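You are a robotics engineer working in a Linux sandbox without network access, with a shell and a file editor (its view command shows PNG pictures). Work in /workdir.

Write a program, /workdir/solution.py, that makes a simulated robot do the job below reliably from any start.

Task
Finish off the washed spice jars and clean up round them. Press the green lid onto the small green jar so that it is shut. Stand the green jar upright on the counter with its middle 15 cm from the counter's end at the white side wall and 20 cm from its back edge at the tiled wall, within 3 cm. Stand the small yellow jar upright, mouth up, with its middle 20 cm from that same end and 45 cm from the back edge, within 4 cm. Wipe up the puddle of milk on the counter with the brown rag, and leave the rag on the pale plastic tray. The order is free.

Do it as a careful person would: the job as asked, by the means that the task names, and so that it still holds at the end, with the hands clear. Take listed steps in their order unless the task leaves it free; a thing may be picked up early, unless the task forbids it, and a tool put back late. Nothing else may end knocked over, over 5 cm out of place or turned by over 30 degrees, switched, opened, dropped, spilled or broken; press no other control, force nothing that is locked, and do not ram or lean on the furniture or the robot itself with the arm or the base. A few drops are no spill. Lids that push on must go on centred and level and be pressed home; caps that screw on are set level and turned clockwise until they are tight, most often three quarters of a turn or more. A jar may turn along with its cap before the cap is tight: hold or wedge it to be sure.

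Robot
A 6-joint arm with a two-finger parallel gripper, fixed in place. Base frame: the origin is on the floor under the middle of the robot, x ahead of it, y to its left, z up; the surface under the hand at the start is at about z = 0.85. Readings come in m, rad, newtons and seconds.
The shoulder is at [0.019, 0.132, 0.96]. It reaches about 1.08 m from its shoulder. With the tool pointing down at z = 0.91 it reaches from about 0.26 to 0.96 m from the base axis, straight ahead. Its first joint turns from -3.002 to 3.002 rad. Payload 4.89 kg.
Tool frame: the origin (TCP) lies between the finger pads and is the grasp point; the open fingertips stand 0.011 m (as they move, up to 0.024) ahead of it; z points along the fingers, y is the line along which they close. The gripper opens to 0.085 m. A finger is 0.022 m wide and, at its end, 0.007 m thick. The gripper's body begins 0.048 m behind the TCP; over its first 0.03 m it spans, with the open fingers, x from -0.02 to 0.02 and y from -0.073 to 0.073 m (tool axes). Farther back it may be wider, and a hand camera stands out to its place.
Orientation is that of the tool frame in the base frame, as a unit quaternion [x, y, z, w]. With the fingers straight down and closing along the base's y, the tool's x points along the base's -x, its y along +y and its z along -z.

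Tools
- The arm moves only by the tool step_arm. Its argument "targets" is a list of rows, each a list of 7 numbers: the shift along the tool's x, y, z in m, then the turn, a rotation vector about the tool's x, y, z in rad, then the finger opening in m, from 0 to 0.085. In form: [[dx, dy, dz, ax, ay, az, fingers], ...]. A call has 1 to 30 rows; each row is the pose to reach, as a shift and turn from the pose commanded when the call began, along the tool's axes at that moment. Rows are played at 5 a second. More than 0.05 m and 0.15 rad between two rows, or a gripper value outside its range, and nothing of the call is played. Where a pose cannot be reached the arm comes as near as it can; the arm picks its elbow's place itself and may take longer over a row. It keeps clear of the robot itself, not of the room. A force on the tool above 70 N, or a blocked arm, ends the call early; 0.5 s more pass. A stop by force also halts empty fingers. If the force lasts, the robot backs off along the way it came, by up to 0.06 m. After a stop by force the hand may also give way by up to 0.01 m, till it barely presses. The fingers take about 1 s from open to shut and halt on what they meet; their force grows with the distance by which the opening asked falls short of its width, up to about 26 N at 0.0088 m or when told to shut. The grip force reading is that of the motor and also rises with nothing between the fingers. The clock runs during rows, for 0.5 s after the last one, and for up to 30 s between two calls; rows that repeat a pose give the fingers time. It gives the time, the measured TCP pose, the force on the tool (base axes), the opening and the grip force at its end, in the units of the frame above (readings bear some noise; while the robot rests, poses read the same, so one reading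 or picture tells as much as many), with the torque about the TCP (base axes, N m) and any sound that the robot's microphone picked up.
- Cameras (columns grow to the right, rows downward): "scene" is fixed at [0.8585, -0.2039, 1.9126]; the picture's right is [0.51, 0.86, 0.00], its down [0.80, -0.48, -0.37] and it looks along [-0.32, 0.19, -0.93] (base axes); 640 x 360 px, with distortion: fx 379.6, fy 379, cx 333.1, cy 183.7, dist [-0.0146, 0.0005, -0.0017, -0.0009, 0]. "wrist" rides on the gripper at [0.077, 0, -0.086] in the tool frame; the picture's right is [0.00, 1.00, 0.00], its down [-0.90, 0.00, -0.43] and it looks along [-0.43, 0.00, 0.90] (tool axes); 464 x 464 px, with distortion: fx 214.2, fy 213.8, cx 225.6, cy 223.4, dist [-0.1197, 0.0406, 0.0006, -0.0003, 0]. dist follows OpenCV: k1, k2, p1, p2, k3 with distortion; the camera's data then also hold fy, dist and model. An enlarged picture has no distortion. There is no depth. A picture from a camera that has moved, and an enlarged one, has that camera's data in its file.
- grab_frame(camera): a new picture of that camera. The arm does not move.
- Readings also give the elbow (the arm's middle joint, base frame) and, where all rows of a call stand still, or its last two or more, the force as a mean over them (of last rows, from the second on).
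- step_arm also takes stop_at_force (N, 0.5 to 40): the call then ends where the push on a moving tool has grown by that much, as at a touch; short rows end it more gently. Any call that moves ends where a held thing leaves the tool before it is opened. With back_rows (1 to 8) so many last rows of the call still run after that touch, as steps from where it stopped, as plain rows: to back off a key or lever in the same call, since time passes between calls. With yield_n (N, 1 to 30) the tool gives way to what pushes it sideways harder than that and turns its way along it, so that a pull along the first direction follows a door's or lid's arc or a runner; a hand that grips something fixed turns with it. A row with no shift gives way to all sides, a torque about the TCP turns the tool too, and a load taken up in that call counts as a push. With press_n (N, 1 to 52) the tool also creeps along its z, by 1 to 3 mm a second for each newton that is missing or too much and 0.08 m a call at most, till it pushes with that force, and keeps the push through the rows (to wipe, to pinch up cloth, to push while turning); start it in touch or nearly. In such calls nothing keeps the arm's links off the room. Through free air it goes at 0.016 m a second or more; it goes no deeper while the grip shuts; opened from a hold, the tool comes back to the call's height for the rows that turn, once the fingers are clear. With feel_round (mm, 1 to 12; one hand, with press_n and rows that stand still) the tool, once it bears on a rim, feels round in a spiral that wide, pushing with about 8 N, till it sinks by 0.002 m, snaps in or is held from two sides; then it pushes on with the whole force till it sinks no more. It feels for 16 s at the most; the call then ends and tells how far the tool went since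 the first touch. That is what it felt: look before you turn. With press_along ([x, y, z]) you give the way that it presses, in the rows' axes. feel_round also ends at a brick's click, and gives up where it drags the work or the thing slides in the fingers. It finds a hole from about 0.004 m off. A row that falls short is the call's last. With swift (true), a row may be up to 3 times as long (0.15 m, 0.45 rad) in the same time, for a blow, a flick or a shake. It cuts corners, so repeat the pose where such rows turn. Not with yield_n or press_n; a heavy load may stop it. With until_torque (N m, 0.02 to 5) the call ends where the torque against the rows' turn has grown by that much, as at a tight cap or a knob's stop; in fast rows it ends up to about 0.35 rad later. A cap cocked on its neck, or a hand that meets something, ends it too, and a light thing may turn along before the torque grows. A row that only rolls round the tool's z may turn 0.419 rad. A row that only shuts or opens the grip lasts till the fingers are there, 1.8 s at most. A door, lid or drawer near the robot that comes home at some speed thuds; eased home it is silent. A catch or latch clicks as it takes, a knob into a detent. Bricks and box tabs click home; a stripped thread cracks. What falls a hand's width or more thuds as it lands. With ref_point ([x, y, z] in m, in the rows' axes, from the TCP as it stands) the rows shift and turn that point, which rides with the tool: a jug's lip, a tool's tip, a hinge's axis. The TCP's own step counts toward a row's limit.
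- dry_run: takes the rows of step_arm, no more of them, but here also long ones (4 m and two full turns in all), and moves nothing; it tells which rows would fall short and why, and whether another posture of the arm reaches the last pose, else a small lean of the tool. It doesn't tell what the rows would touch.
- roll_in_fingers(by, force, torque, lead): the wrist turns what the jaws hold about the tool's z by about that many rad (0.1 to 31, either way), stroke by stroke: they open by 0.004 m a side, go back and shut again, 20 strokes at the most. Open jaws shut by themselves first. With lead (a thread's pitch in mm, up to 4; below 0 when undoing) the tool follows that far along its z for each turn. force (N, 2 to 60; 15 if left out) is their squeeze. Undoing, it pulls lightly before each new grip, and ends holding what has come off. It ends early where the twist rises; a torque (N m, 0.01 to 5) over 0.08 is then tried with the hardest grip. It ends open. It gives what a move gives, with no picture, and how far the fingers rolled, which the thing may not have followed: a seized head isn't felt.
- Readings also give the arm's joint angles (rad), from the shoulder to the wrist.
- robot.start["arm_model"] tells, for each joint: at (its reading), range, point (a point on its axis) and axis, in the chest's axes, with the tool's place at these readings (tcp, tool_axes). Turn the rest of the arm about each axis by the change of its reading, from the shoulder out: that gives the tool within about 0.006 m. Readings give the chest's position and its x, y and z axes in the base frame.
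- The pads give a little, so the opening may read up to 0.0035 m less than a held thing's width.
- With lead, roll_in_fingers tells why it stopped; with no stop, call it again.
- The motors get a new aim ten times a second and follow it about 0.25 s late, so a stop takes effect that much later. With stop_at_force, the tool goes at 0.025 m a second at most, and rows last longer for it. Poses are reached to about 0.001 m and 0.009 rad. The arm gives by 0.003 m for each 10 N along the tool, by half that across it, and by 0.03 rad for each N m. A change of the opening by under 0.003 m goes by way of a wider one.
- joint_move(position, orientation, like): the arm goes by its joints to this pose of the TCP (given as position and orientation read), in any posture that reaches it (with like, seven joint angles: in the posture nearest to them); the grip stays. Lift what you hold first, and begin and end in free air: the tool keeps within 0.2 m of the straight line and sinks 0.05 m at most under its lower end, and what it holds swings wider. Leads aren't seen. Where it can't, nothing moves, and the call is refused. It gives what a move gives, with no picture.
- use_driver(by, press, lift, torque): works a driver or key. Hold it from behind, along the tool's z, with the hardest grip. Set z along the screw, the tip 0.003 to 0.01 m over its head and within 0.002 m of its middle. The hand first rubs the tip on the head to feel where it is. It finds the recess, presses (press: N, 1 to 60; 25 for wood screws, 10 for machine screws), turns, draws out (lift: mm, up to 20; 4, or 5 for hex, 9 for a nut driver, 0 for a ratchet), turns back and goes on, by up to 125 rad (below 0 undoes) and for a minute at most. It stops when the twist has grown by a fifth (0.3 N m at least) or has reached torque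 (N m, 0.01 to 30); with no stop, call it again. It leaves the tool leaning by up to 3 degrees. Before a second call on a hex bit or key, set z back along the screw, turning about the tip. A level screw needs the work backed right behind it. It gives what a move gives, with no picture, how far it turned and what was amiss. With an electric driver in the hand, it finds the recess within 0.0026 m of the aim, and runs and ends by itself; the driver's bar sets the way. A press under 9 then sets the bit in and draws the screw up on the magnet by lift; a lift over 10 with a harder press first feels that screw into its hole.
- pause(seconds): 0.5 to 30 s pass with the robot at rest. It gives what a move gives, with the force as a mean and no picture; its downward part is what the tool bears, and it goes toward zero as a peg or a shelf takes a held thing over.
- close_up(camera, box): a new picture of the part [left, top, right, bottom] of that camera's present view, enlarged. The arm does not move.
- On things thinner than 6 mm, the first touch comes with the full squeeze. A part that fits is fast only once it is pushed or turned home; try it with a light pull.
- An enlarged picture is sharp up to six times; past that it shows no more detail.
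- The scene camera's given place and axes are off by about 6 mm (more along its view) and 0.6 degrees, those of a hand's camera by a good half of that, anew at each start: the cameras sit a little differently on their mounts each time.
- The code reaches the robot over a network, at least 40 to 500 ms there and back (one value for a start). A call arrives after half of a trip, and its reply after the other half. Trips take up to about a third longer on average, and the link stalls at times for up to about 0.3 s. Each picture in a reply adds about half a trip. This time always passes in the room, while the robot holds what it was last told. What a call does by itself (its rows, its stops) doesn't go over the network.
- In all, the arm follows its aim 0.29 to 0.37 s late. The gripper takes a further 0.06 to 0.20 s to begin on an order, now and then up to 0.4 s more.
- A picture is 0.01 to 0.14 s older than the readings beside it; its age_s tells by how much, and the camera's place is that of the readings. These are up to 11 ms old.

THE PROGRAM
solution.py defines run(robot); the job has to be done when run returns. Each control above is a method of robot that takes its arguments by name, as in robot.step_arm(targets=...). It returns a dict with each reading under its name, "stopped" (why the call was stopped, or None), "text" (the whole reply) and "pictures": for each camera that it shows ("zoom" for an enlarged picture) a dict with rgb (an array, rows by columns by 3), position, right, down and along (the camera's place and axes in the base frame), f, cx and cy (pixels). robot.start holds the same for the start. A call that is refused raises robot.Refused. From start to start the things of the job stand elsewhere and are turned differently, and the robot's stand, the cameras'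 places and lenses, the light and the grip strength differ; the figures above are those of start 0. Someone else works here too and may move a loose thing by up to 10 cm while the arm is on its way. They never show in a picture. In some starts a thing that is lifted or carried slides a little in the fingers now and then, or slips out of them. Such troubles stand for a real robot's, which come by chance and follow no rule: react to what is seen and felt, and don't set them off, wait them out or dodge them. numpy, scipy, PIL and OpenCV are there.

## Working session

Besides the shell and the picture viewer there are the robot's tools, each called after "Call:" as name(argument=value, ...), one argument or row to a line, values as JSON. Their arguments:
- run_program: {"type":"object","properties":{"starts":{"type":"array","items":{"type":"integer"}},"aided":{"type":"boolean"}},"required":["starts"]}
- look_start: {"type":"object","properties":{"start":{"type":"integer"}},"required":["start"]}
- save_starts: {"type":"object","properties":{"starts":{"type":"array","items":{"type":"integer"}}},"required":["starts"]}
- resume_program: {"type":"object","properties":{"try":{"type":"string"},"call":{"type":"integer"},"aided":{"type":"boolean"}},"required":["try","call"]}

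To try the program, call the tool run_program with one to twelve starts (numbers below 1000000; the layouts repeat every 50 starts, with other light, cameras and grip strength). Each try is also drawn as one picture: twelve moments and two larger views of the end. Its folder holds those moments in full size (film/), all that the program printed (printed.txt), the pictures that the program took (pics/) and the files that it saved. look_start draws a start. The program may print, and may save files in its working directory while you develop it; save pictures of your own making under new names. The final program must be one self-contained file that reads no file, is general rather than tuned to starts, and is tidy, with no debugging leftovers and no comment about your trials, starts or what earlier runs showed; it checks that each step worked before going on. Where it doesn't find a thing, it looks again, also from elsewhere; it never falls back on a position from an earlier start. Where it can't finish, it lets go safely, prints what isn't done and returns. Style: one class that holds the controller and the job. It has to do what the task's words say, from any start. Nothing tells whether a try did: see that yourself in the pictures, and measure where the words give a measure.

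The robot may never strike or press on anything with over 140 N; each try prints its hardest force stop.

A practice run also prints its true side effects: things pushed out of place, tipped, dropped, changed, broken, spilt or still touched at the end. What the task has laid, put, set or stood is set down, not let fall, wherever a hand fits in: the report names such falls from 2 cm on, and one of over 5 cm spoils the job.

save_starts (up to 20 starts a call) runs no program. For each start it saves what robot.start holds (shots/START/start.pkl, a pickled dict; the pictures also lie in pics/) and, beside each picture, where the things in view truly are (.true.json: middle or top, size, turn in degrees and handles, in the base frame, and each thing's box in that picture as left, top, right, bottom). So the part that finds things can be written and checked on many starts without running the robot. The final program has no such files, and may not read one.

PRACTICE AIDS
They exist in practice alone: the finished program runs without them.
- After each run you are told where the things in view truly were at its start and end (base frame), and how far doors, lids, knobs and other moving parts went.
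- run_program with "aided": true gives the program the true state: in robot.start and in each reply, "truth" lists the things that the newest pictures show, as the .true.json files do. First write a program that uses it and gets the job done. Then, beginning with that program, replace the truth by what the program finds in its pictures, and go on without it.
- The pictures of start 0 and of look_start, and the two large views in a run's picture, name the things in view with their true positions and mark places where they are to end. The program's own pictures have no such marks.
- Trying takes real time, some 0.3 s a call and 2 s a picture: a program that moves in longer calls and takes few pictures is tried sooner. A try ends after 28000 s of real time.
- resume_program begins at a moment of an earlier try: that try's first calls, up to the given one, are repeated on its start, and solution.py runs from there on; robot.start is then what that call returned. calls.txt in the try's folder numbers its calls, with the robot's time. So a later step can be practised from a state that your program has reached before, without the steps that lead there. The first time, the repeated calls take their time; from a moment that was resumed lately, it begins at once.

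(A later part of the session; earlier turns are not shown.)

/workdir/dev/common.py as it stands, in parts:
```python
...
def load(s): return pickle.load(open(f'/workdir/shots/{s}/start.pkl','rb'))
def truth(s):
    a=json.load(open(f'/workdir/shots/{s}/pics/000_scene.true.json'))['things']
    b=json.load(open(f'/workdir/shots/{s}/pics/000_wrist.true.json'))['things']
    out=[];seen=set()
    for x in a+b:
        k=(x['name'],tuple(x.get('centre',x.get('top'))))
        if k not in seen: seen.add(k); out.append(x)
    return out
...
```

View /workdir/view/ortho_0.png

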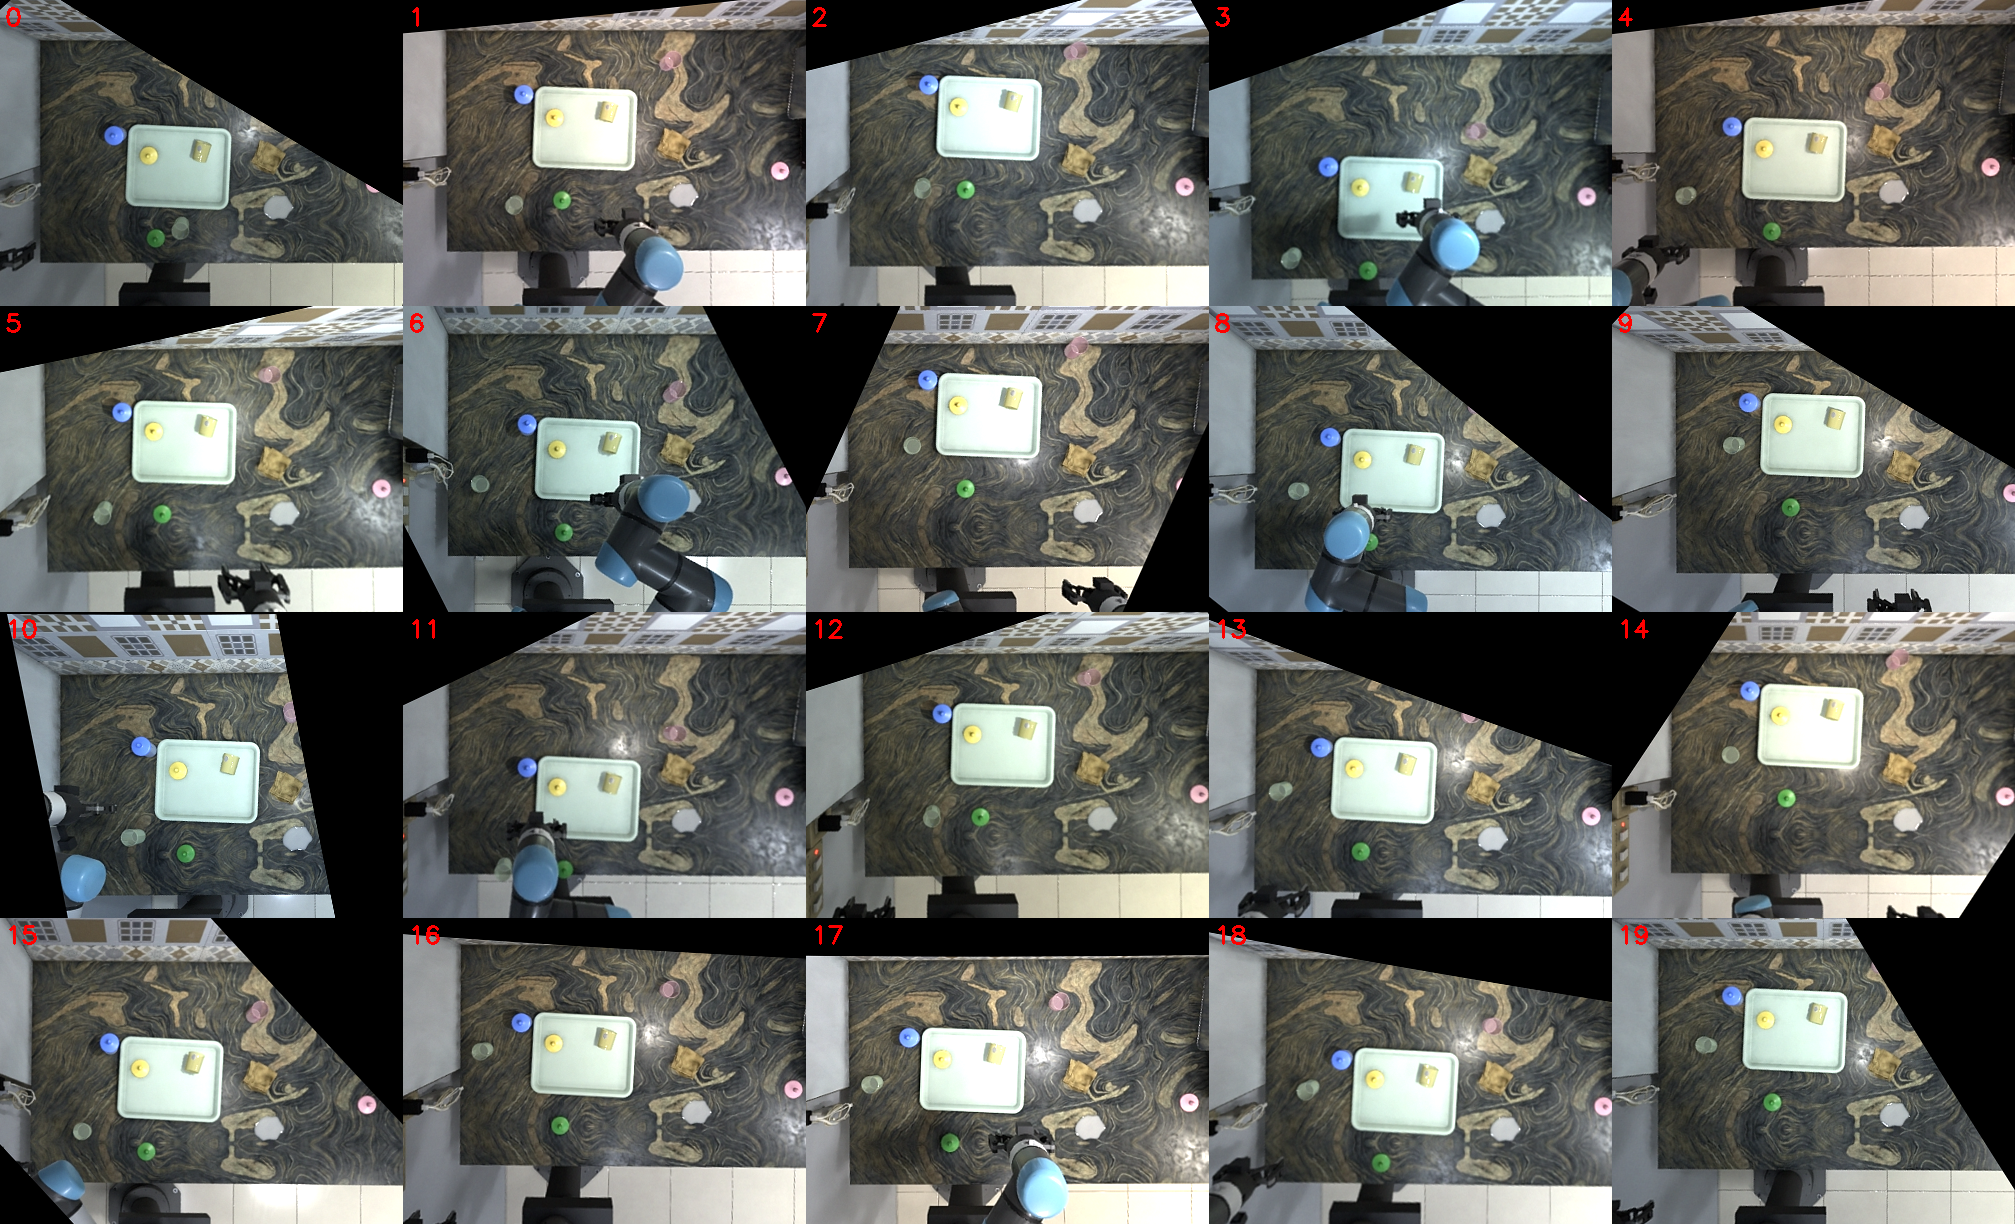

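View /workdir/view/ortho_20.png

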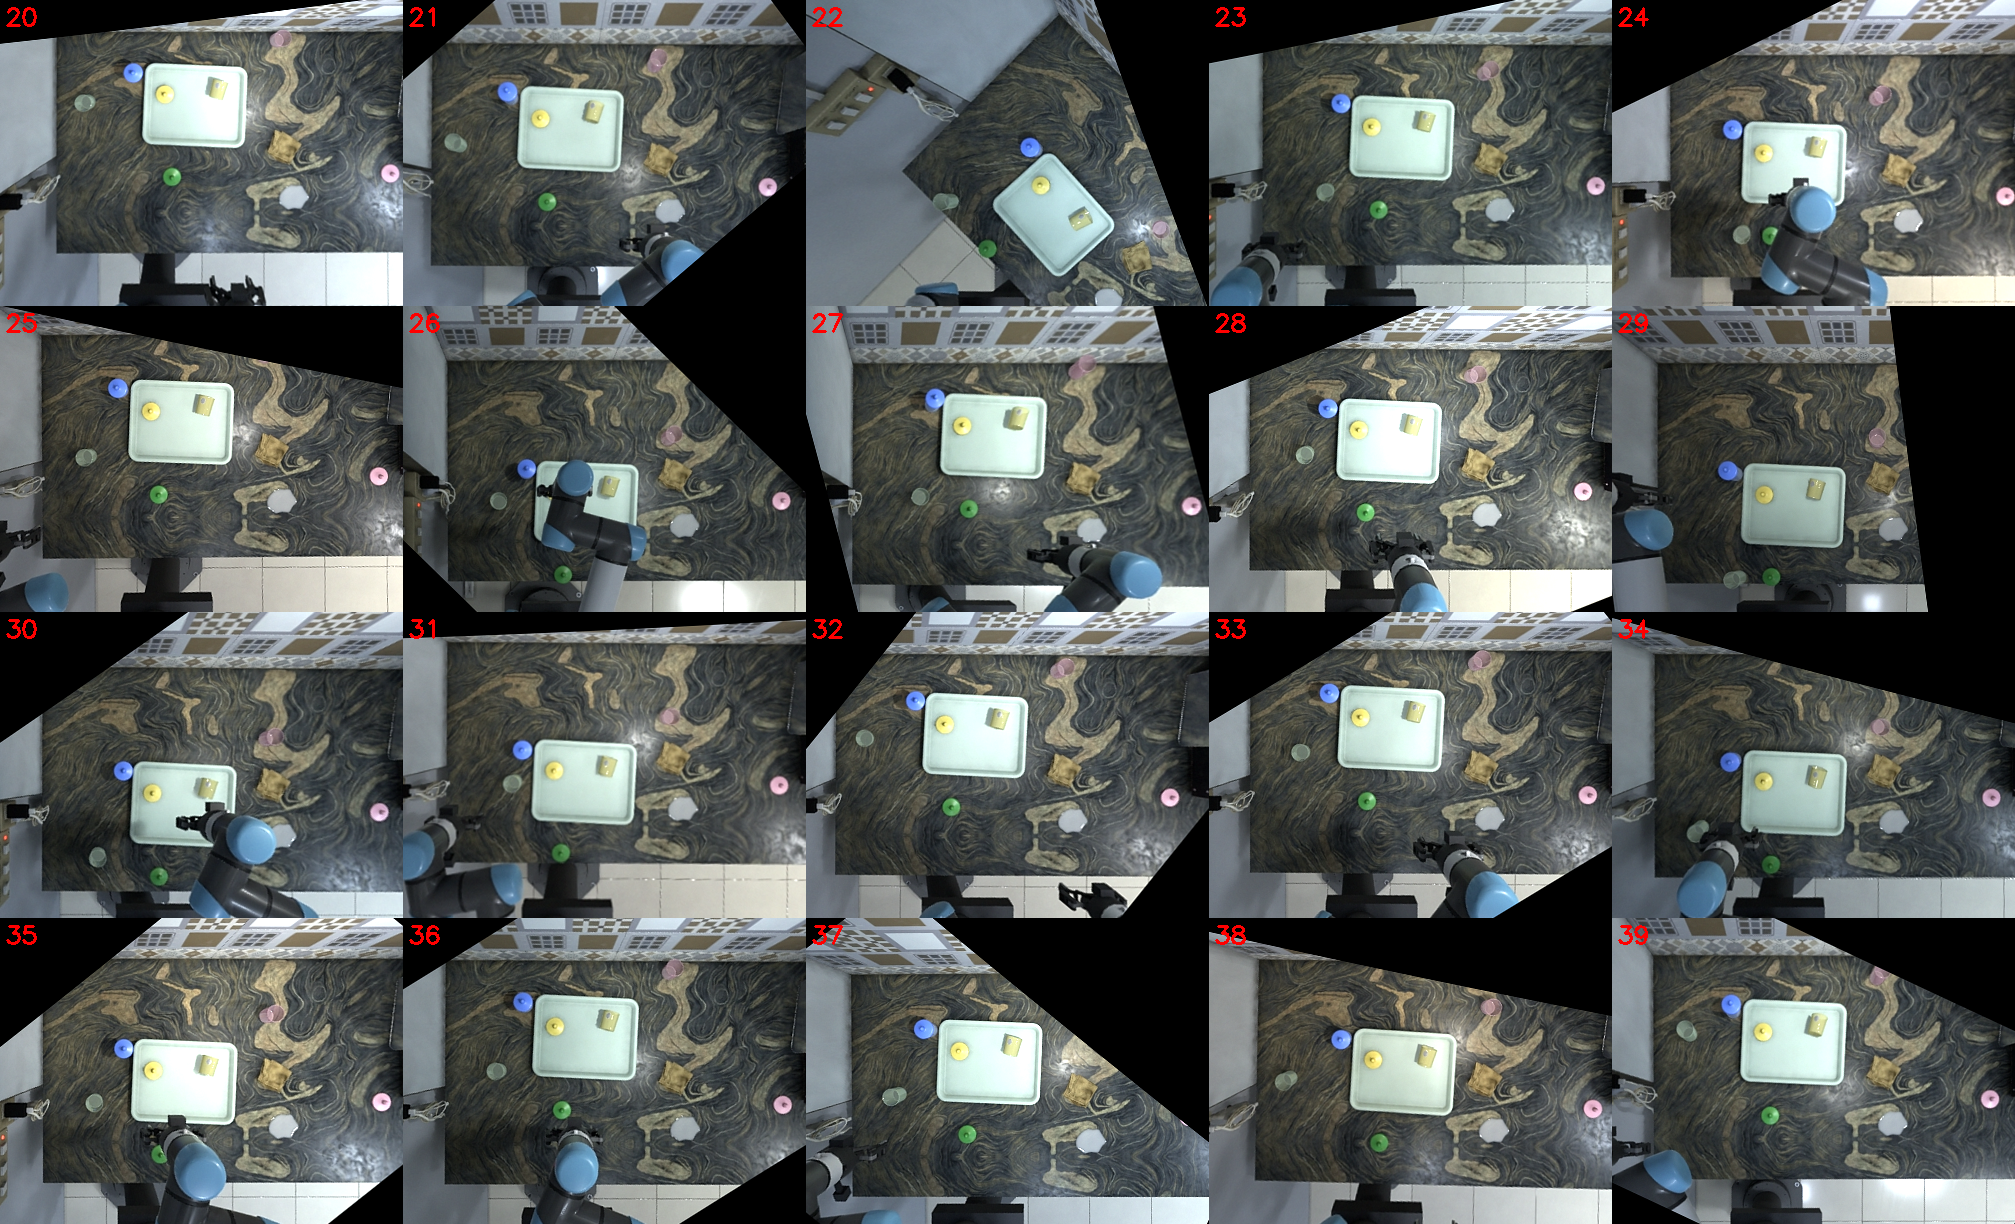

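Call:
save_starts(
  starts=[40,41,42,43,44,45,46,47,48,49],
)

```text
shots/40: start.pkl, pics/000_scene.true.json, pics/000_wrist.true.json
shots/41: start.pkl, pics/000_scene.true.json, pics/000_wrist.true.json
shots/42: start.pkl, pics/000_scene.true.json, pics/000_wrist.true.json
shots/43: start.pkl, pics/000_scene.true.json, pics/000_wrist.true.json
shots/44: start.pkl, pics/000_scene.true.json, pics/000_wrist.true.json
shots/45: start.pkl, pics/000_scene.true.json, pics/000_wrist.true.json
shots/46: start.pkl, pics/000_scene.true.json, pics/000_wrist.true.json
shots/47: start.pkl, pics/000_scene.true.json, pics/000_wrist.true.json
shots/48: start.pkl, pics/000_scene.true.json, pics/000_wrist.true.json
shots/49: start.pkl, pics/000_scene.true.json, pics/000_wrist.true.json
```

```bash
cd /workdir; cat > dev/ls.py <<'E'
import sys; sys.path.insert(0,'/workdir/dev')
from common import *
for s in range(50):
    try: t=truth(s); d=load(s)
    except FileNotFoundError: continue
    g=[x for x in t if x['name']=='spice jar']
    print(s,'cor',[(x['top'][:2],x['yaw']) for x in t if x['name']=='left counter corner'][0],'G',g[0]['centre'][:2],'Y',[(x['centre'][:2],x['yaw']) for x in g if x['tilt']>5],'rag',[x['centre'][:2] for x in t if x['name']=='rag'],'lid',[x['centre'][:2] for x in t if x['name']=='jar lid' and x['centre'][2]<0.866][:1],'tcp',np.round(d['position'],2),np.round(d['orientation'],2))
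names=set()
for s in range(40): names|={x['name'] for x in truth(s)}
print(names)
E
python3 dev/ls.py
```

```text
0 cor ([0.8, 0.24], -90.0) G [0.442, -0.113] Y [([0.705, -0.183], -106.0)] rag [[0.679, -0.423]] lid [[0.392, -0.02]] tcp [0.51 0.28 1.17] [0. 1. 0. 0.]
1 cor ([0.85, 0.24], -90.0) G [0.528, 0.146] Y [([0.849, -0.184], -106.0)] rag [[0.729, -0.423]] lid [[0.536, -0.02]] tcp [ 0.54 -0.16  1.15] [0. 1. 0. 0.]
2 cor ([0.8, 0.24], -90.0) G [0.594, 0.132] Y [([0.891, -0.184], -106.0)] rag [[0.679, -0.423]] lid [] tcp [0.37 0.28 1.17] [0. 1. 0. 0.]
3 cor ([0.75, 0.24], -90.0) G [0.339, 0.243] Y [([0.594, -0.184], -106.0)] rag [[0.629, -0.423]] lid [[0.281, -0.02]] tcp [ 0.54 -0.16  1.18] [0. 1. 0. 0.]
4 cor ([0.85, 0.24], -90.0) G [0.549, 0.276] Y [([0.725, -0.183], -106.0)] rag [[0.729, -0.423]] lid [[0.412, -0.02]] tcp [0.46 0.25 1.17] [0. 1. 0. 0.]
5 cor ([0.8, 0.24], -90.0) G [0.53, 0.184] Y [([0.821, -0.183], -106.0)] rag [[0.679, -0.423]] lid [[0.508, -0.02]] tcp [ 0.52 -0.21  1.18] [0. 1. 0. 0.]
6 cor ([0.85, 0.24], -90.0) G [0.606, 0.272] Y [([0.75, -0.184], -106.0)] rag [[0.729, -0.423]] lid [[0.437, -0.02]] tcp [ 0.55 -0.12  1.18] [0. 1. 0. 0.]
7 cor ([0.8, 0.24], -90.0) G [0.735, 0.164] Y [([0.896, -0.184], -106.0)] rag [[0.679, -0.423]] lid [] tcp [ 0.34 -0.32  1.1 ] [ 0.  1. -0.  0.]
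8 cor ([0.8, 0.24], -90.0) G [0.591, 0.224] Y [([0.717, -0.183], -106.0)] rag [[0.679, -0.423]] lid [[0.404, -0.02]] tcp [ 0.56 -0.04  1.14] [0. 1. 0. 0.]
9 cor ([0.8, 0.19], -90.0) G [0.766, 0.119] Y [([0.852, -0.234], -106.0)] rag [[0.679, -0.473]] lid [] tcp [ 0.4  -0.39  1.15] [0. 1. 0. 0.]
10 cor ([0.75, 0.19], -90.0) G [0.463, 0.06] Y [([0.713, -0.273], -106.0)] rag [[0.629, -0.473]] lid [[0.4, -0.111]] tcp [0.56 0.04 1.11] [0. 1. 0. 0.]
11 cor ([0.8, 0.24], -90.0) G [0.337, 0.192] Y [([0.636, -0.183], -106.0)] rag [[0.679, -0.423]] lid [] tcp [0.58 0.08 1.16] [0. 1. 0. 0.]
12 cor ([0.8, 0.19], -90.0) G [0.532, 0.1] Y [([0.827, -0.234], -106.0)] rag [[0.679, -0.473]] lid [[0.514, -0.07]] tcp [0.4  0.25 1.13] [0. 1. 0. 0.]
13 cor ([0.75, 0.24], -90.0) G [0.62, 0.286] Y [([0.713, -0.151], -106.0)] rag [[0.629, -0.423]] lid [[0.4, 0.011]] tcp [0.43 0.14 1.18] [0. 1. 0. 0.]
14 cor ([0.8, 0.19], -90.0) G [0.73, 0.126] Y [([0.889, -0.233], -106.0)] rag [[0.679, -0.473]] lid [] tcp [ 0.3  -0.39  1.1 ] [0. 1. 0. 0.]
15 cor ([0.8, 0.29], -90.0) G [0.485, 0.252] Y [([0.727, -0.134], -106.0)] rag [[0.679, -0.373]] lid [] tcp [0.4  0.39 1.17] [0. 1. 0. 0.]
16 cor ([0.85, 0.19], -90.0) G [0.772, 0.252] Y [([0.813, -0.181], -106.0)] rag [[0.729, -0.473]] lid [[0.5, -0.017]] tcp [0.38 0.28 1.16] [0. 1. 0. 0.]
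17 cor ([0.8, 0.24], -90.0) G [0.665, 0.299] Y [([0.763, -0.127], -106.0)] rag [[0.679, -0.423]] lid [[0.45, 0.037]] tcp [ 0.57 -0.16  1.17] [0. 1. 0. 0.]
18 cor ([0.8, 0.19], -90.0) G [0.643, 0.179] Y [([0.691, -0.234], -106.0)] rag [[0.679, -0.473]] lid [] tcp [0.52 0.21 1.14] [0. 1. 0. 0.]
19 cor ([0.85, 0.24], -90.0) G [0.799, 0.206] Y [([0.908, -0.184], -106.0)] rag [[0.729, -0.423]] lid [] tcp [0.36 0.31 1.14] [0. 1. 0. 0.]
20 cor ([0.85, 0.19], -90.0) G [0.896, 0.231] Y [([0.94, -0.234], -106.0)] rag [[0.729, -0.473]] lid [[0.627, -0.07]] tcp [ 0.43 -0.23  1.12] [ 0.  1. -0. -0.]
21 cor ([0.8, 0.29], -90.0) G [0.732, 0.343] Y [([0.844, -0.134], -106.0)] rag [[0.679, -0.373]] lid [[0.531, 0.03]] tcp [ 0.43 -0.25  1.13] [0. 1. 0. 0.]
22 cor ([0.877, -0.255], -135.0) G [0.527, 0.028] Y [([0.463, -0.44], -151.0)] rag [[0.323, -0.638]] lid [] tcp [ 0.22 -0.43  1.19] [0. 1. 0. 0.]
23 cor ([0.8, 0.19], -90.0) G [0.572, 0.114] Y [([0.815, -0.233], -106.0)] rag [[0.679, -0.473]] lid [[0.502, -0.07]] tcp [0.47 0.19 1.15] [0. 1. 0. 0.]
24 cor ([0.75, 0.19], -90.0) G [0.413, 0.086] Y [([0.713, -0.178], -106.0)] rag [[0.629, -0.473]] lid [[0.4, -0.015]] tcp [ 0.56 -0.08  1.14] [0. 1. 0. 0.]
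25 cor ([0.85, 0.24], -90.0) G [0.717, 0.225] Y [([0.891, -0.184], -106.0)] rag [[0.729, -0.423]] lid [[0.578, -0.02]] tcp [0.55 0.33 1.12] [0. 1. 0. 0.]
26 cor ([0.75, 0.24], -90.0) G [0.535, 0.209] Y [([0.587, -0.184], -106.0)] rag [[0.629, -0.423]] lid [[0.274, -0.02]] tcp [0.52 0.01 1.19] [0. 1. 0. 0.]
27 cor ([0.75, 0.24], -90.0) G [0.565, 0.158] Y [([0.838, -0.184], -106.0)] rag [[0.629, -0.423]] lid [[0.525, -0.02]] tcp [ 0.4  -0.17  1.1 ] [ 0.  1. -0.  0.]
28 cor ([0.8, 0.24], -90.0) G [0.725, 0.19] Y [([0.825, -0.183], -106.0)] rag [[0.679, -0.423]] lid [[0.512, -0.02]] tcp [ 0.55 -0.09  1.16] [0. 1. 0. 0.]
29 cor ([0.75, 0.24], -90.0) G [0.273, 0.097] Y [([0.589, -0.184], -106.0)] rag [[0.629, -0.423]] lid [[0.276, -0.02]] tcp [0.52 0.2  1.15] [0. 1. 0. 0.]
30 cor ([0.75, 0.24], -90.0) G [0.383, 0.196] Y [([0.619, -0.184], -106.0)] rag [[0.629, -0.423]] lid [[0.306, -0.02]] tcp [ 0.54 -0.08  1.15] [0. 1. 0. 0.]
31 cor ([0.85, 0.24], -90.0) G [0.646, 0.147] Y [([0.703, -0.184], -106.0)] rag [[0.729, -0.423]] lid [] tcp [0.58 0.24 1.11] [0. 1. 0. 0.]
32 cor ([0.8, 0.29], -90.0) G [0.793, 0.334] Y [([0.862, -0.134], -106.0)] rag [[0.679, -0.373]] lid [[0.549, 0.03]] tcp [ 0.38 -0.29  1.1 ] [0. 1. 0. 0.]
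33 cor ([0.8, 0.24], -90.0) G [0.734, 0.208] Y [([0.874, -0.183], -106.0)] rag [[0.679, -0.423]] lid [[0.561, -0.02]] tcp [ 0.53 -0.19  1.19] [0. 1. 0. 0.]
34 cor ([0.8, 0.24], -90.0) G [0.481, 0.227] Y [([0.663, -0.183], -106.0)] rag [[0.679, -0.423]] lid [[0.35, -0.02]] tcp [0.57 0.04 1.13] [0. 1. 0. 0.]
35 cor ([0.8, 0.24], -90.0) G [0.593, 0.21] Y [([0.717, -0.183], -106.0)] rag [[0.679, -0.423]] lid [[0.404, -0.02]] tcp [0.57 0.01 1.17] [0. 1. 0. 0.]
36 cor ([0.8, 0.24], -90.0) G [0.706, 0.203] Y [([0.88, -0.183], -106.0)] rag [[0.679, -0.423]] lid [[0.567, -0.02]] tcp [ 0.56 -0.06  1.12] [0. 1. 0. 0.]
37 cor ([0.75, 0.24], -90.0) G [0.62, 0.223] Y [([0.79, -0.184], -106.0)] rag [[0.629, -0.423]] lid [[0.477, -0.02]] tcp [0.53 0.19 1.1 ] [0. 1. 0. 0.]
38 cor ([0.8, 0.24], -90.0) G [0.674, 0.273] Y [([0.763, -0.213], -106.0)] rag [[0.679, -0.423]] lid [[0.45, -0.051]] tcp [ 0.38 -0.22  1.15] [0. 1. 0. 0.]
39 cor ([0.8, 0.24], -90.0) G [0.818, 0.265] Y [([0.842, -0.184], -106.0)] rag [[0.679, -0.423]] lid [] tcp [0.45 0.34 1.17] [0. 1. 0. 0.]
40 cor ([0.85, 0.29], -90.0) G [0.664, 0.16] Y [([0.813, -0.18], -106.0)] rag [[0.729, -0.373]] lid [[0.5, -0.016]] tcp [ 0.5  -0.03  1.15] [0. 1. 0. 0.]
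41 cor ([0.75, 0.24], -90.0) G [0.411, 0.112] Y [([0.68, -0.183], -106.0)] rag [[0.629, -0.423]] lid [[0.367, -0.02]] tcp [0.44 0.34 1.1 ] [0. 1. 0. 0.]
42 cor ([0.8, 0.24], -90.0) G [0.427, 0.174] Y [([0.735, -0.184], -106.0)] rag [[0.679, -0.423]] lid [] tcp [0.48 0.32 1.15] [0. 1. 0. 0.]
43 cor ([0.8, 0.24], -90.0) G [0.559, 0.192] Y [([0.695, -0.184], -106.0)] rag [[0.679, -0.423]] lid [[0.382, -0.02]] tcp [0.55 0.09 1.13] [0. 1. 0. 0.]
44 cor ([0.75, 0.19], -90.0) G [0.505, 0.117] Y [([0.789, -0.233], -106.0)] rag [[0.629, -0.473]] lid [[0.476, -0.07]] tcp [0.51 0.22 1.13] [0. 1. 0. 0.]
45 cor ([0.85, 0.29], -90.0) G [0.697, 0.354] Y [([0.813, -0.089], -106.0)] rag [[0.729, -0.373]] lid [[0.5, 0.074]] tcp [ 0.5  -0.01  1.18] [0. 1. 0. 0.]
46 cor ([0.85, 0.24], -90.0) G [0.735, 0.171] Y [([0.781, -0.184], -106.0)] rag [[0.729, -0.423]] lid [[0.468, -0.02]] tcp [0.58 0.02 1.11] [0. 1. 0. 0.]
47 cor ([0.85, 0.24], -90.0) G [0.817, 0.299] Y [([0.906, -0.184], -106.0)] rag [[0.729, -0.423]] lid [[0.593, -0.02]] tcp [ 0.58 -0.25  1.11] [0. 1. 0. 0.]
48 cor ([0.85, 0.24], -90.0) G [0.846, 0.161] Y [([0.896, -0.184], -106.0)] rag [[0.729, -0.423]] lid [[0.583, -0.02]] tcp [ 0.45 -0.24  1.12] [0. 1. 0. 0.]
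49 cor ([0.85, 0.24], -90.0) G [0.549, 0.098] Y [([0.868, -0.184], -106.0)] rag [[0.729, -0.423]] lid [[0.555, -0.02]] tcp [ 0.46 -0.17  1.1 ] [0. 1. 0. 0.]
{'charging cable', 'duster', 'left counter corner', 'socket switch', 'room light switch', 'counter lamp switch', 'spare cord', 'jar lid', 'cable connector', 'spice jar', 'mains plug', 'plastic tray', 'phone charger', 'rag'}
```

Call:
look_start(
  start=22,
)

```text
clock: 0.0
position: [0.2236, -0.4345, 1.1854]
orientation: [0.0, 1.0, 0.0, 0.0]
ft_force: [0.0, -0.6, -0.3]
wrist_torque: [-0.04, -0.02, 0.01]
grip_width: 0.085
gripper_force: 0.2
joint angles: [-1.503, -0.106, 0.0, 1.562, 1.456, 1.571, -1.503]
elbow: [0.0648, 0.0412, 1.383]
chest position: [-0.0, 0.0001, 0.9599]
chest axes: [[1.0, 0.0, 0.0], [0.0, 1.0, 0.0], [0.0, 0.0, 1.0]]
pictures: runs/005_start22/pics/000_scene.png, runs/005_start22/pics/000_wrist.png
```

View /workdir/runs/005_start22/pics/000_scene.png

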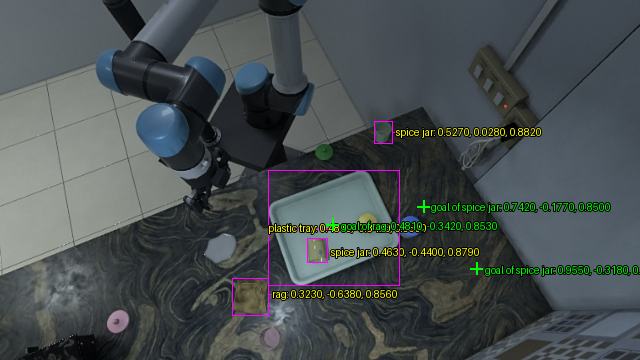

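```bash
cd /workdir; cat > solution.py <<'E'
import numpy as np
from scipy.spatial.transform import Rotation as Rot

def run(robot):
    st = robot.start
    print(st.keys())
    for t in st.get('truth', []): print(t)
    r = robot.close_up(camera='scene', box=[270, 140, 376, 200])
    print(r['text']); print({k:(v if k!='rgb' else v.shape) for k,v in r['pictures']['zoom'].items()})
    r = robot.close_up(camera='scene', box=[270, 250, 376, 310])
    r = robot.close_up(camera='scene', box=[140, 230, 280, 350])
    r = robot.close_up(camera='wrist', box=[0, 70, 100, 170])
    print(r['text']); print({k:(v if k!='rgb' else v.shape) for k,v in r['pictures']['zoom'].items()})
    r = robot.joint_move(position=[0.55,-0.15,1.05], orientation=[0,1,0,0])
    print(r['text']); print(r.keys())
    r = robot.grab_frame(camera='wrist')
    print(r['text']); print(r.keys())
    r = robot.grab_frame(camera='scene')
    r = robot.step_arm(targets=[[0.04,0,0.0,0,0,0,0.085],[0.08,0,0.0,0,0,0,0.085],[0.12,0,0.0,0,0,0,0.085]])
    print(r['text']); print(r.keys(), r['pictures'].keys())
    r = robot.dry_run(targets=[[-0.5,0.3,0.1,0,0,0,0.085],[-0.6,0.3,0.1,0,0,0,0.085]])
    print(r)
    r = robot.close_up(camera='wrist', box=[130, 70, 330, 270])
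    print(dir(robot))
E
```

```text
(no output)
```

Call:
run_program(
  starts=[0],
  aided=true,
)

```text
start 0: the program ran to its end; ended at 6 s after 10 calls; force stops 0; side effects: none; picture: runs/006_start0/film.png
truly, at the start (base frame, m): spice jar middle [0.442, -0.113, 0.882], turned -43.0 degrees; left counter corner top [0.8, 0.24, 0.85], turned -90.0 degrees; spice jar middle [0.705, -0.183, 0.879], turned -106.0 degrees; rag middle [0.679, -0.423, 0.856]; plastic tray top [0.649, -0.102, 0.853], turned -93.0 degrees; socket switch middle [0.52, 0.421, 1.166], turned to 8.0 degrees (shut -8.0, open 8.0); counter lamp switch middle [0.47, 0.421, 1.166], turned to 8.0 degrees (shut -8.0, open 8.0); phone charger middle [0.613, 0.386, 1.152], turned 89.0 degrees; mains plug middle [0.598, 0.4, 1.103], turned 78.0 degrees; charging cable middle [0.597, 0.356, 1.017]; spare cord middle [0.586, 0.375, 1.009]; duster middle [0.592, 0.416, 0.965]; jar lid middle [0.764, 0.111, 0.924], turned -90.0 degrees; spice jar middle [0.764, 0.111, 0.882], turned -90.0 degrees; jar lid middle [0.392, -0.02, 0.865], turned -90.0 degrees
truly, at the end (base frame, m): spice jar middle [0.442, -0.113, 0.882], turned -43.0 degrees; left counter corner top [0.8, 0.24, 0.85], turned -90.0 degrees; spice jar middle [0.705, -0.183, 0.879], turned -106.0 degrees; rag middle [0.679, -0.423, 0.856]; plastic tray top [0.649, -0.102, 0.853], turned -93.0 degrees; jar lid middle [0.392, -0.02, 0.865], turned -90.0 degrees; plastic tray middle [0.649, -0.102, 0.86], turned -93.0 degrees; jar lid middle [0.688, 0.006, 0.867], turned -90.0 degrees; jar lid middle [0.764, 0.111, 0.924], turned -90.0 degrees
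truly, parts that move: socket switch turns from -8 (shut) to 8 (open) degrees: 8 at the start, 8 to 8 on the way, 8 at the end; counter lamp switch turns from -8 (shut) to 8 (open) degrees: 8 at the start, 8 to 8 on the way, 8 at the end
3]
elbow: [-0.0189, 0.0781, 1.3694]
joints allow a turn about the tool's z of: [3.665, -2.269]
chest position: [0.0001, 0.0001, 0.9602]
chest axes: [[1.0, 0.0, 0.0], [0.0, 1.0, 0.0], [0.0, 0.0, 1.0]]
dict_keys(['stopped', 'text', 'clock', 'position', 'orientation', 'ft_force', 'wrist_torque', 'grip_width', 'gripper_force', 'joint angles', 'elbow', "joints allow a turn about the tool's z of", 'chest position', 'chest axes', 'truth', 'pictures']) dict_keys([])
{'stopped': None, 'text': 'would fall short: row 2 (row 2: joint 3 at its end (1 is at the shoulder); short by 0.088 m and 0.0 rad; no clear posture reaches the last pose from here)', 'would fall short': 'row 2 (row 2: joint 3 at its end (1 is at the shoulder); short by 0.088 m and 0.0 rad; no clear posture reaches the last pose from here)', 'truth': [{'name': 'spice jar', 'centre': [0.442, -0.113, 0.882], 'size': [0.057, 0.057, 0.064], 'yaw': -43.0, 'tilt': 0, 'foot_top_z': [0.85, 0.914]}, {'name': 'left counter corner', 'top': [0.8, 0.24, 0.85], 'size': [0.27, 0.44], 'yaw': -90.0}, {'name': 'spice jar', 'centre': [0.705, -0.183, 0.879], 'size': [0.057, 0.057, 0.064], 'yaw': -106.0, 'tilt': 88, 'foot_top_z': [0.846, 0.913]}, {'name': 'rag', 'centre': [0.679, -0.423, 0.856], 'corners': [[0.745, -0.394, 0.852], [0.669, -0.359, 0.868], [0.619, -0.441, 0.857], [0.695, -0.483, 0.854]], 'top_z': 0.872}, {'name': 'plastic tray', 'top': [0.649, -0.102, 0.853], 'size': [0.31, 0.236], 'yaw': -93.0}, {'name': 'jar lid', 'centre': [0.392, -0.02, 0.865], 'size': [0.064, 0.064, 0.03], 'yaw': -90.0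, 'tilt': 0, 'foot_top_z': [0.85, 0.88]}, {'name': 'plastic tray', 'centre': [0.649, -0.102, 0.86], 'size': [0.364, 0.288, 0.02], 'yaw': -93.0, 'tilt': 0, 'foot_top_z': [0.85, 0.87]}, {'name': 'jar lid', 'centre': [0.688, 0.006, 0.867], 'size': [0.064, 0.064, 0.03], 'yaw': -90.0, 'tilt': 0, 'foot_top_z': [0.853, 0.882]}, {'name': 'jar lid', 'centre': [0.764, 0.111, 0.924], 'size': [0.064, 0.064, 0.03], 'yaw': -90.0, 'tilt': 0, 'foot_top_z': [0.909, 0.938]}], 'pictures': {}}
['Refused', '__class__', '__delattr__', '__dict__', '__dir__', '__doc__', '__eq__', '__firstlineno__', '__format__', '__ge__', '__getattr__', '__getattribute__', '__getstate__', '__gt__', '__hash__', '__init__', '__init_subclass__', '__le__', '__lt__', '__module__', '__ne__', '__new__', '__reduce__', '__reduce_ex__', '__repr__', '__setattr__', '__sizeof__', '__static_attributes__', '__str__', '__subclasshook__', '__weakref__', '_answer', '_n', 'start']
```

```bash
cd /workdir/runs/006_start0; ls . pics; cat calls.txt; head -c 9000 printed.txt | tail -c 6000 | cut -c1-600
```

```text
.:
calls.txt
film
film.png
pics
printed.txt
solution.py

pics:
000_scene.json
000_scene.png
000_wrist.json
000_wrist.png
001_zoom.json
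001_zoom.png
002_zoom.json
002_zoom.png
003_zoom.json
003_zoom.png
004_zoom.json
004_zoom.png
006_wrist.json
006_wrist.png
007_scene.json
007_scene.png
010_zoom.json
010_zoom.png
1 0.1 s close_up
2 0.3 s close_up
3 0.4 s close_up
4 0.6 s close_up
5 3.4 s joint_move
6 3.5 s grab_frame
7 3.7 s grab_frame
8 5.9 s step_arm
9 6.0 s dry_run
10 6.1 s close_up
0.183, 0.879], 'size': [0.057, 0.057, 0.064], 'yaw': -106.0, 'tilt': 88, 'foot_top_z': [0.846, 0.913]}
{'name': 'rag', 'centre': [0.679, -0.423, 0.856], 'corners': [[0.745, -0.394, 0.852], [0.669, -0.359, 0.868], [0.619, -0.441, 0.857], [0.695, -0.483, 0.854]], 'top_z': 0.872}
{'name': 'plastic tray', 'top': [0.649, -0.102, 0.853], 'size': [0.31, 0.236], 'yaw': -93.0}
{'name': 'socket switch', 'centre': [0.52, 0.421, 1.166], 'handles': [[0.52, 0.414, 1.177]], 'moves': 'turns', 'axis': [1.0, 0.0, 0.0], 'pivot': [0.52, 0.422, 1.166], 'now': 8.0, 'shut_open': [-8.0, 8.0]}
{'name': 'counter lamp switch', 'centre': [0.47, 0.421, 1.166], 'handles': [[0.47, 0.414, 1.177]], 'moves': 'turns', 'axis': [1.0, 0.0, 0.0], 'pivot': [0.47, 0.422, 1.166], 'now': 8.0, 'shut_open': [-8.0, 8.0]}
{'name': 'phone charger', 'centre': [0.613, 0.386, 1.152], 'size': [0.023, 0.036, 0.071], 'yaw': 89.0, 'tilt': 90, 'foot_top_z': [1.14, 1.163]}
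{'name': 'mains plug', 'centre': [0.598, 0.4, 1.103], 'size': [0.026, 0.034, 0.044], 'yaw': 78.0, 'tilt': 90, 'foot_top_z': [1.09, 1.116]}
{'name': 'charging cable', 'centre': [0.597, 0.356, 1.017], 'corners': [[0.615, 0.352, 0.981], [0.571, 0.365, 1.037], [0.57, 0.364, 0.985], [0.611, 0.339, 1.131]], 'top_z': 1.152}
{'name': 'spare cord', 'centre': [0.586, 0.375, 1.009], 'corners': [[0.613, 0.373, 0.988], [0.556, 0.386, 0.999], [0.556, 0.386, 0.999], [0.609, 0.367, 1.0]], 'top_z': 1.062}
{'name': 'duster', 'centre': [0.592, 0.416, 0.965], 'corners': [[0.598, 0.377, 0.965], [0.594, 0.456, 0.913], [0.59, 0.455, 0.938], [0.584, 0.384, 1.014]], 'top_z': 1.027}
{'name': 'jar lid', 'centre': [0.764, 0.111, 0.924], 'size': [0.064, 0.064, 0.03], 'yaw': -90.0, 'tilt': 0, 'foot_top_z': [0.909, 0.938]}
{'name': 'spice jar', 'centre': [0.764, 0.111, 0.882], 'size': [0.057, 0.057, 0.064], 'yaw': -90.0, 'tilt': 0, 'foot_top_z': [0.85, 0.914]}
{'name': 'jar lid', 'centre': [0.392, -0.02, 0.865], 'size': [0.064, 0.064, 0.03], 'yaw': -90.0, 'tilt': 0, 'foot_top_z': [0.85, 0.88]}
5.96 times; it has an f, cx and cy of its own
{'position': array([ 0.8585, -0.2039,  1.9126]), 'right': array([0.5138, 0.8579, 0.    ]), 'down': array([ 0.7957, -0.4766, -0.3737]), 'along': array([-0.3206,  0.192 , -0.9275]), 'f': 2262.5, 'cx': 380.0, 'cy': 260.9, 'age_s': 0.04, 'rgb': (358, 640, 3)}
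4.01 times; it has an f, cx and cy of its own
{'position': array([0.4344, 0.2809, 1.2562]), 'right': array([-2.e-03,  1.e+00,  5.e-04]), 'down': array([0.9014, 0.0016, 0.433 ]), 'along': array([ 0.433 ,  0.0012, -0.9014]), 'f': 859.0, 'cx': 991.2, 'cy': 683.0, 'age_s': 0.03, 'rgb': (464, 464, 3)}
clock: 3.4
position: [0.5503, -0.1495, 1.05]
orientation: [0.0, 1.0, 0.0, 0.001]
ft_force: [0.5, 0.2, 0.9]
wrist_torque: [0.0, 0.03, 0.02]
grip_width: 0.0851
gripper_force: 0.1
joint angles: [-0.56, 0.031, 0.0, 1.778, 1.812, 1.571, -0.562]
elbow: [0.0731, -0.0005, 1.3837]
chest position: [0.0001, 0.0001, 0.9602]
chest axes: [[1.0, 0.0, 0.0], [0.0, 1.0, 0.0], [0.0, 0.0, 1.0]]
dict_keys(['stopped', 'text', 'clock', 'position', 'orientation', 'ft_force', 'wrist_torque', 'grip_width', 'gripper_force', 'joint angles', 'elbow', 'chest position', 'chest axes', 'truth', 'pictures'])
taken
dict_keys(['stopped', 'text', 'taken', 'truth', 'pictures'])
clock: 5.9
position: [0.4279, -0.1501, 1.053]
orientation: [0.0, 1.0, 0.0, 0.001]
ft_force: [0.0, 0.2, 0.1]
wrist_torque: [0.02, 0.03, 0.0]
grip_width: 0.0851
gripper_force: 0.1
joint angles: [-0.731, -0.264, 0.0, 2.028, 1.765, 1.569, -0.733]
elbow: [-0.0189, 0.0781, 1.3694]
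joints allow a turn about the tool's z of: [3.665, -2.269]
chest position: [0.0001, 0.0001, 0.9602]
chest axes: [[1.0, 0.0, 0.0], [0.0, 1.0, 0.0], [0.0, 0.0, 1.0]]
dict_keys(['stopped', 'text', 'clock', 'position', 'orientation', 'ft_force', 'wrist_torque', 'grip_width', 'gripper_force', 'joint angles', 'elbow', "joints allow a turn about the tool's z of", 'chest position', 'chest axes', 'truth', 'pictures']) dict_keys([])
{'stopped': None, 'text': 'would fall short: row 2 (row 2: joint 3 at its end (1 is at the shoulder); short by 0.088 m and 0.0 rad; no clear posture reaches the last pose from here)', 'would fall short': 'row 2 (row 2: joint 3 at its end (1 is at the shoulder); short by 0.088 m and 0.0 rad; no clear posture reaches the last pose from here)', 'truth': [{'name': 'spice jar', 'centre': [0.442, -0.113, 0.882], 'size': [0.057, 0.057, 0.064], 'yaw': -43.0, 'tilt': 0, 'foot_top_z': [0.85, 0.914]}, {'name': 'left counter corner', 'top': [0.8, 0.24, 0.85], 'size': [0.27, 0.44], 'yaw': -90.0}, {'name': 
['Refused', '__class__', '__delattr__', '__dict__', '__dir__', '__doc__', '__eq__', '__firstlineno__', '__format__', '__ge__', '__getattr__', '__getattribute__', '__getstate__', '__gt__', '__hash__', '__init__', '__init_subclass__', '__le__', '__lt__', '__module__', '__ne__', '__new__', '__reduce__', '__reduce_ex__', '__repr__', '__setattr__', '__sizeof__', '__static_attributes__', '__str__', '__subclasshook__', '__weakref__', '_answer', '_n', 'start']
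```

```bash
cd /workdir; cat > dev/cat.py <<'E'
import sys, cv2, numpy as np
# usage: cat.py out cols scale files...
out,cols,sc=sys.argv[1],int(sys.argv[2]),float(sys.argv[3])
ims=[cv2.imread(f) for f in sys.argv[4:]]
ims=[cv2.resize(i,None,fx=sc,fy=sc,interpolation=cv2.INTER_AREA if sc<1 else cv2.INTER_CUBIC) for i in ims]
H=max(i.shape[0] for i in ims);W=max(i.shape[1] for i in ims)
rows=(len(ims)+cols-1)//cols
m=np.zeros((rows*H,cols*W,3),np.uint8)
for k,(i,f) in enumerate(zip(ims,sys.argv[4:])):
    i=i.copy(); cv2.putText(i,f.split('/')[-1][:-4],(3,14),0,0.45,(0,0,255),1)
    m[k//cols*H:k//cols*H+i.shape[0],k%cols*W:k%cols*W+i.shape[1]]=i
cv2.imwrite(out,m)
E
p=runs/006_start0/pics; python3 dev/cat.py view/a.png 3 1 $p/001_zoom.png $p/002_zoom.png $p/003_zoom.png $p/004_zoom.png $p/006_wrist.png $p/010_zoom.png
```

```text
(no output)
```

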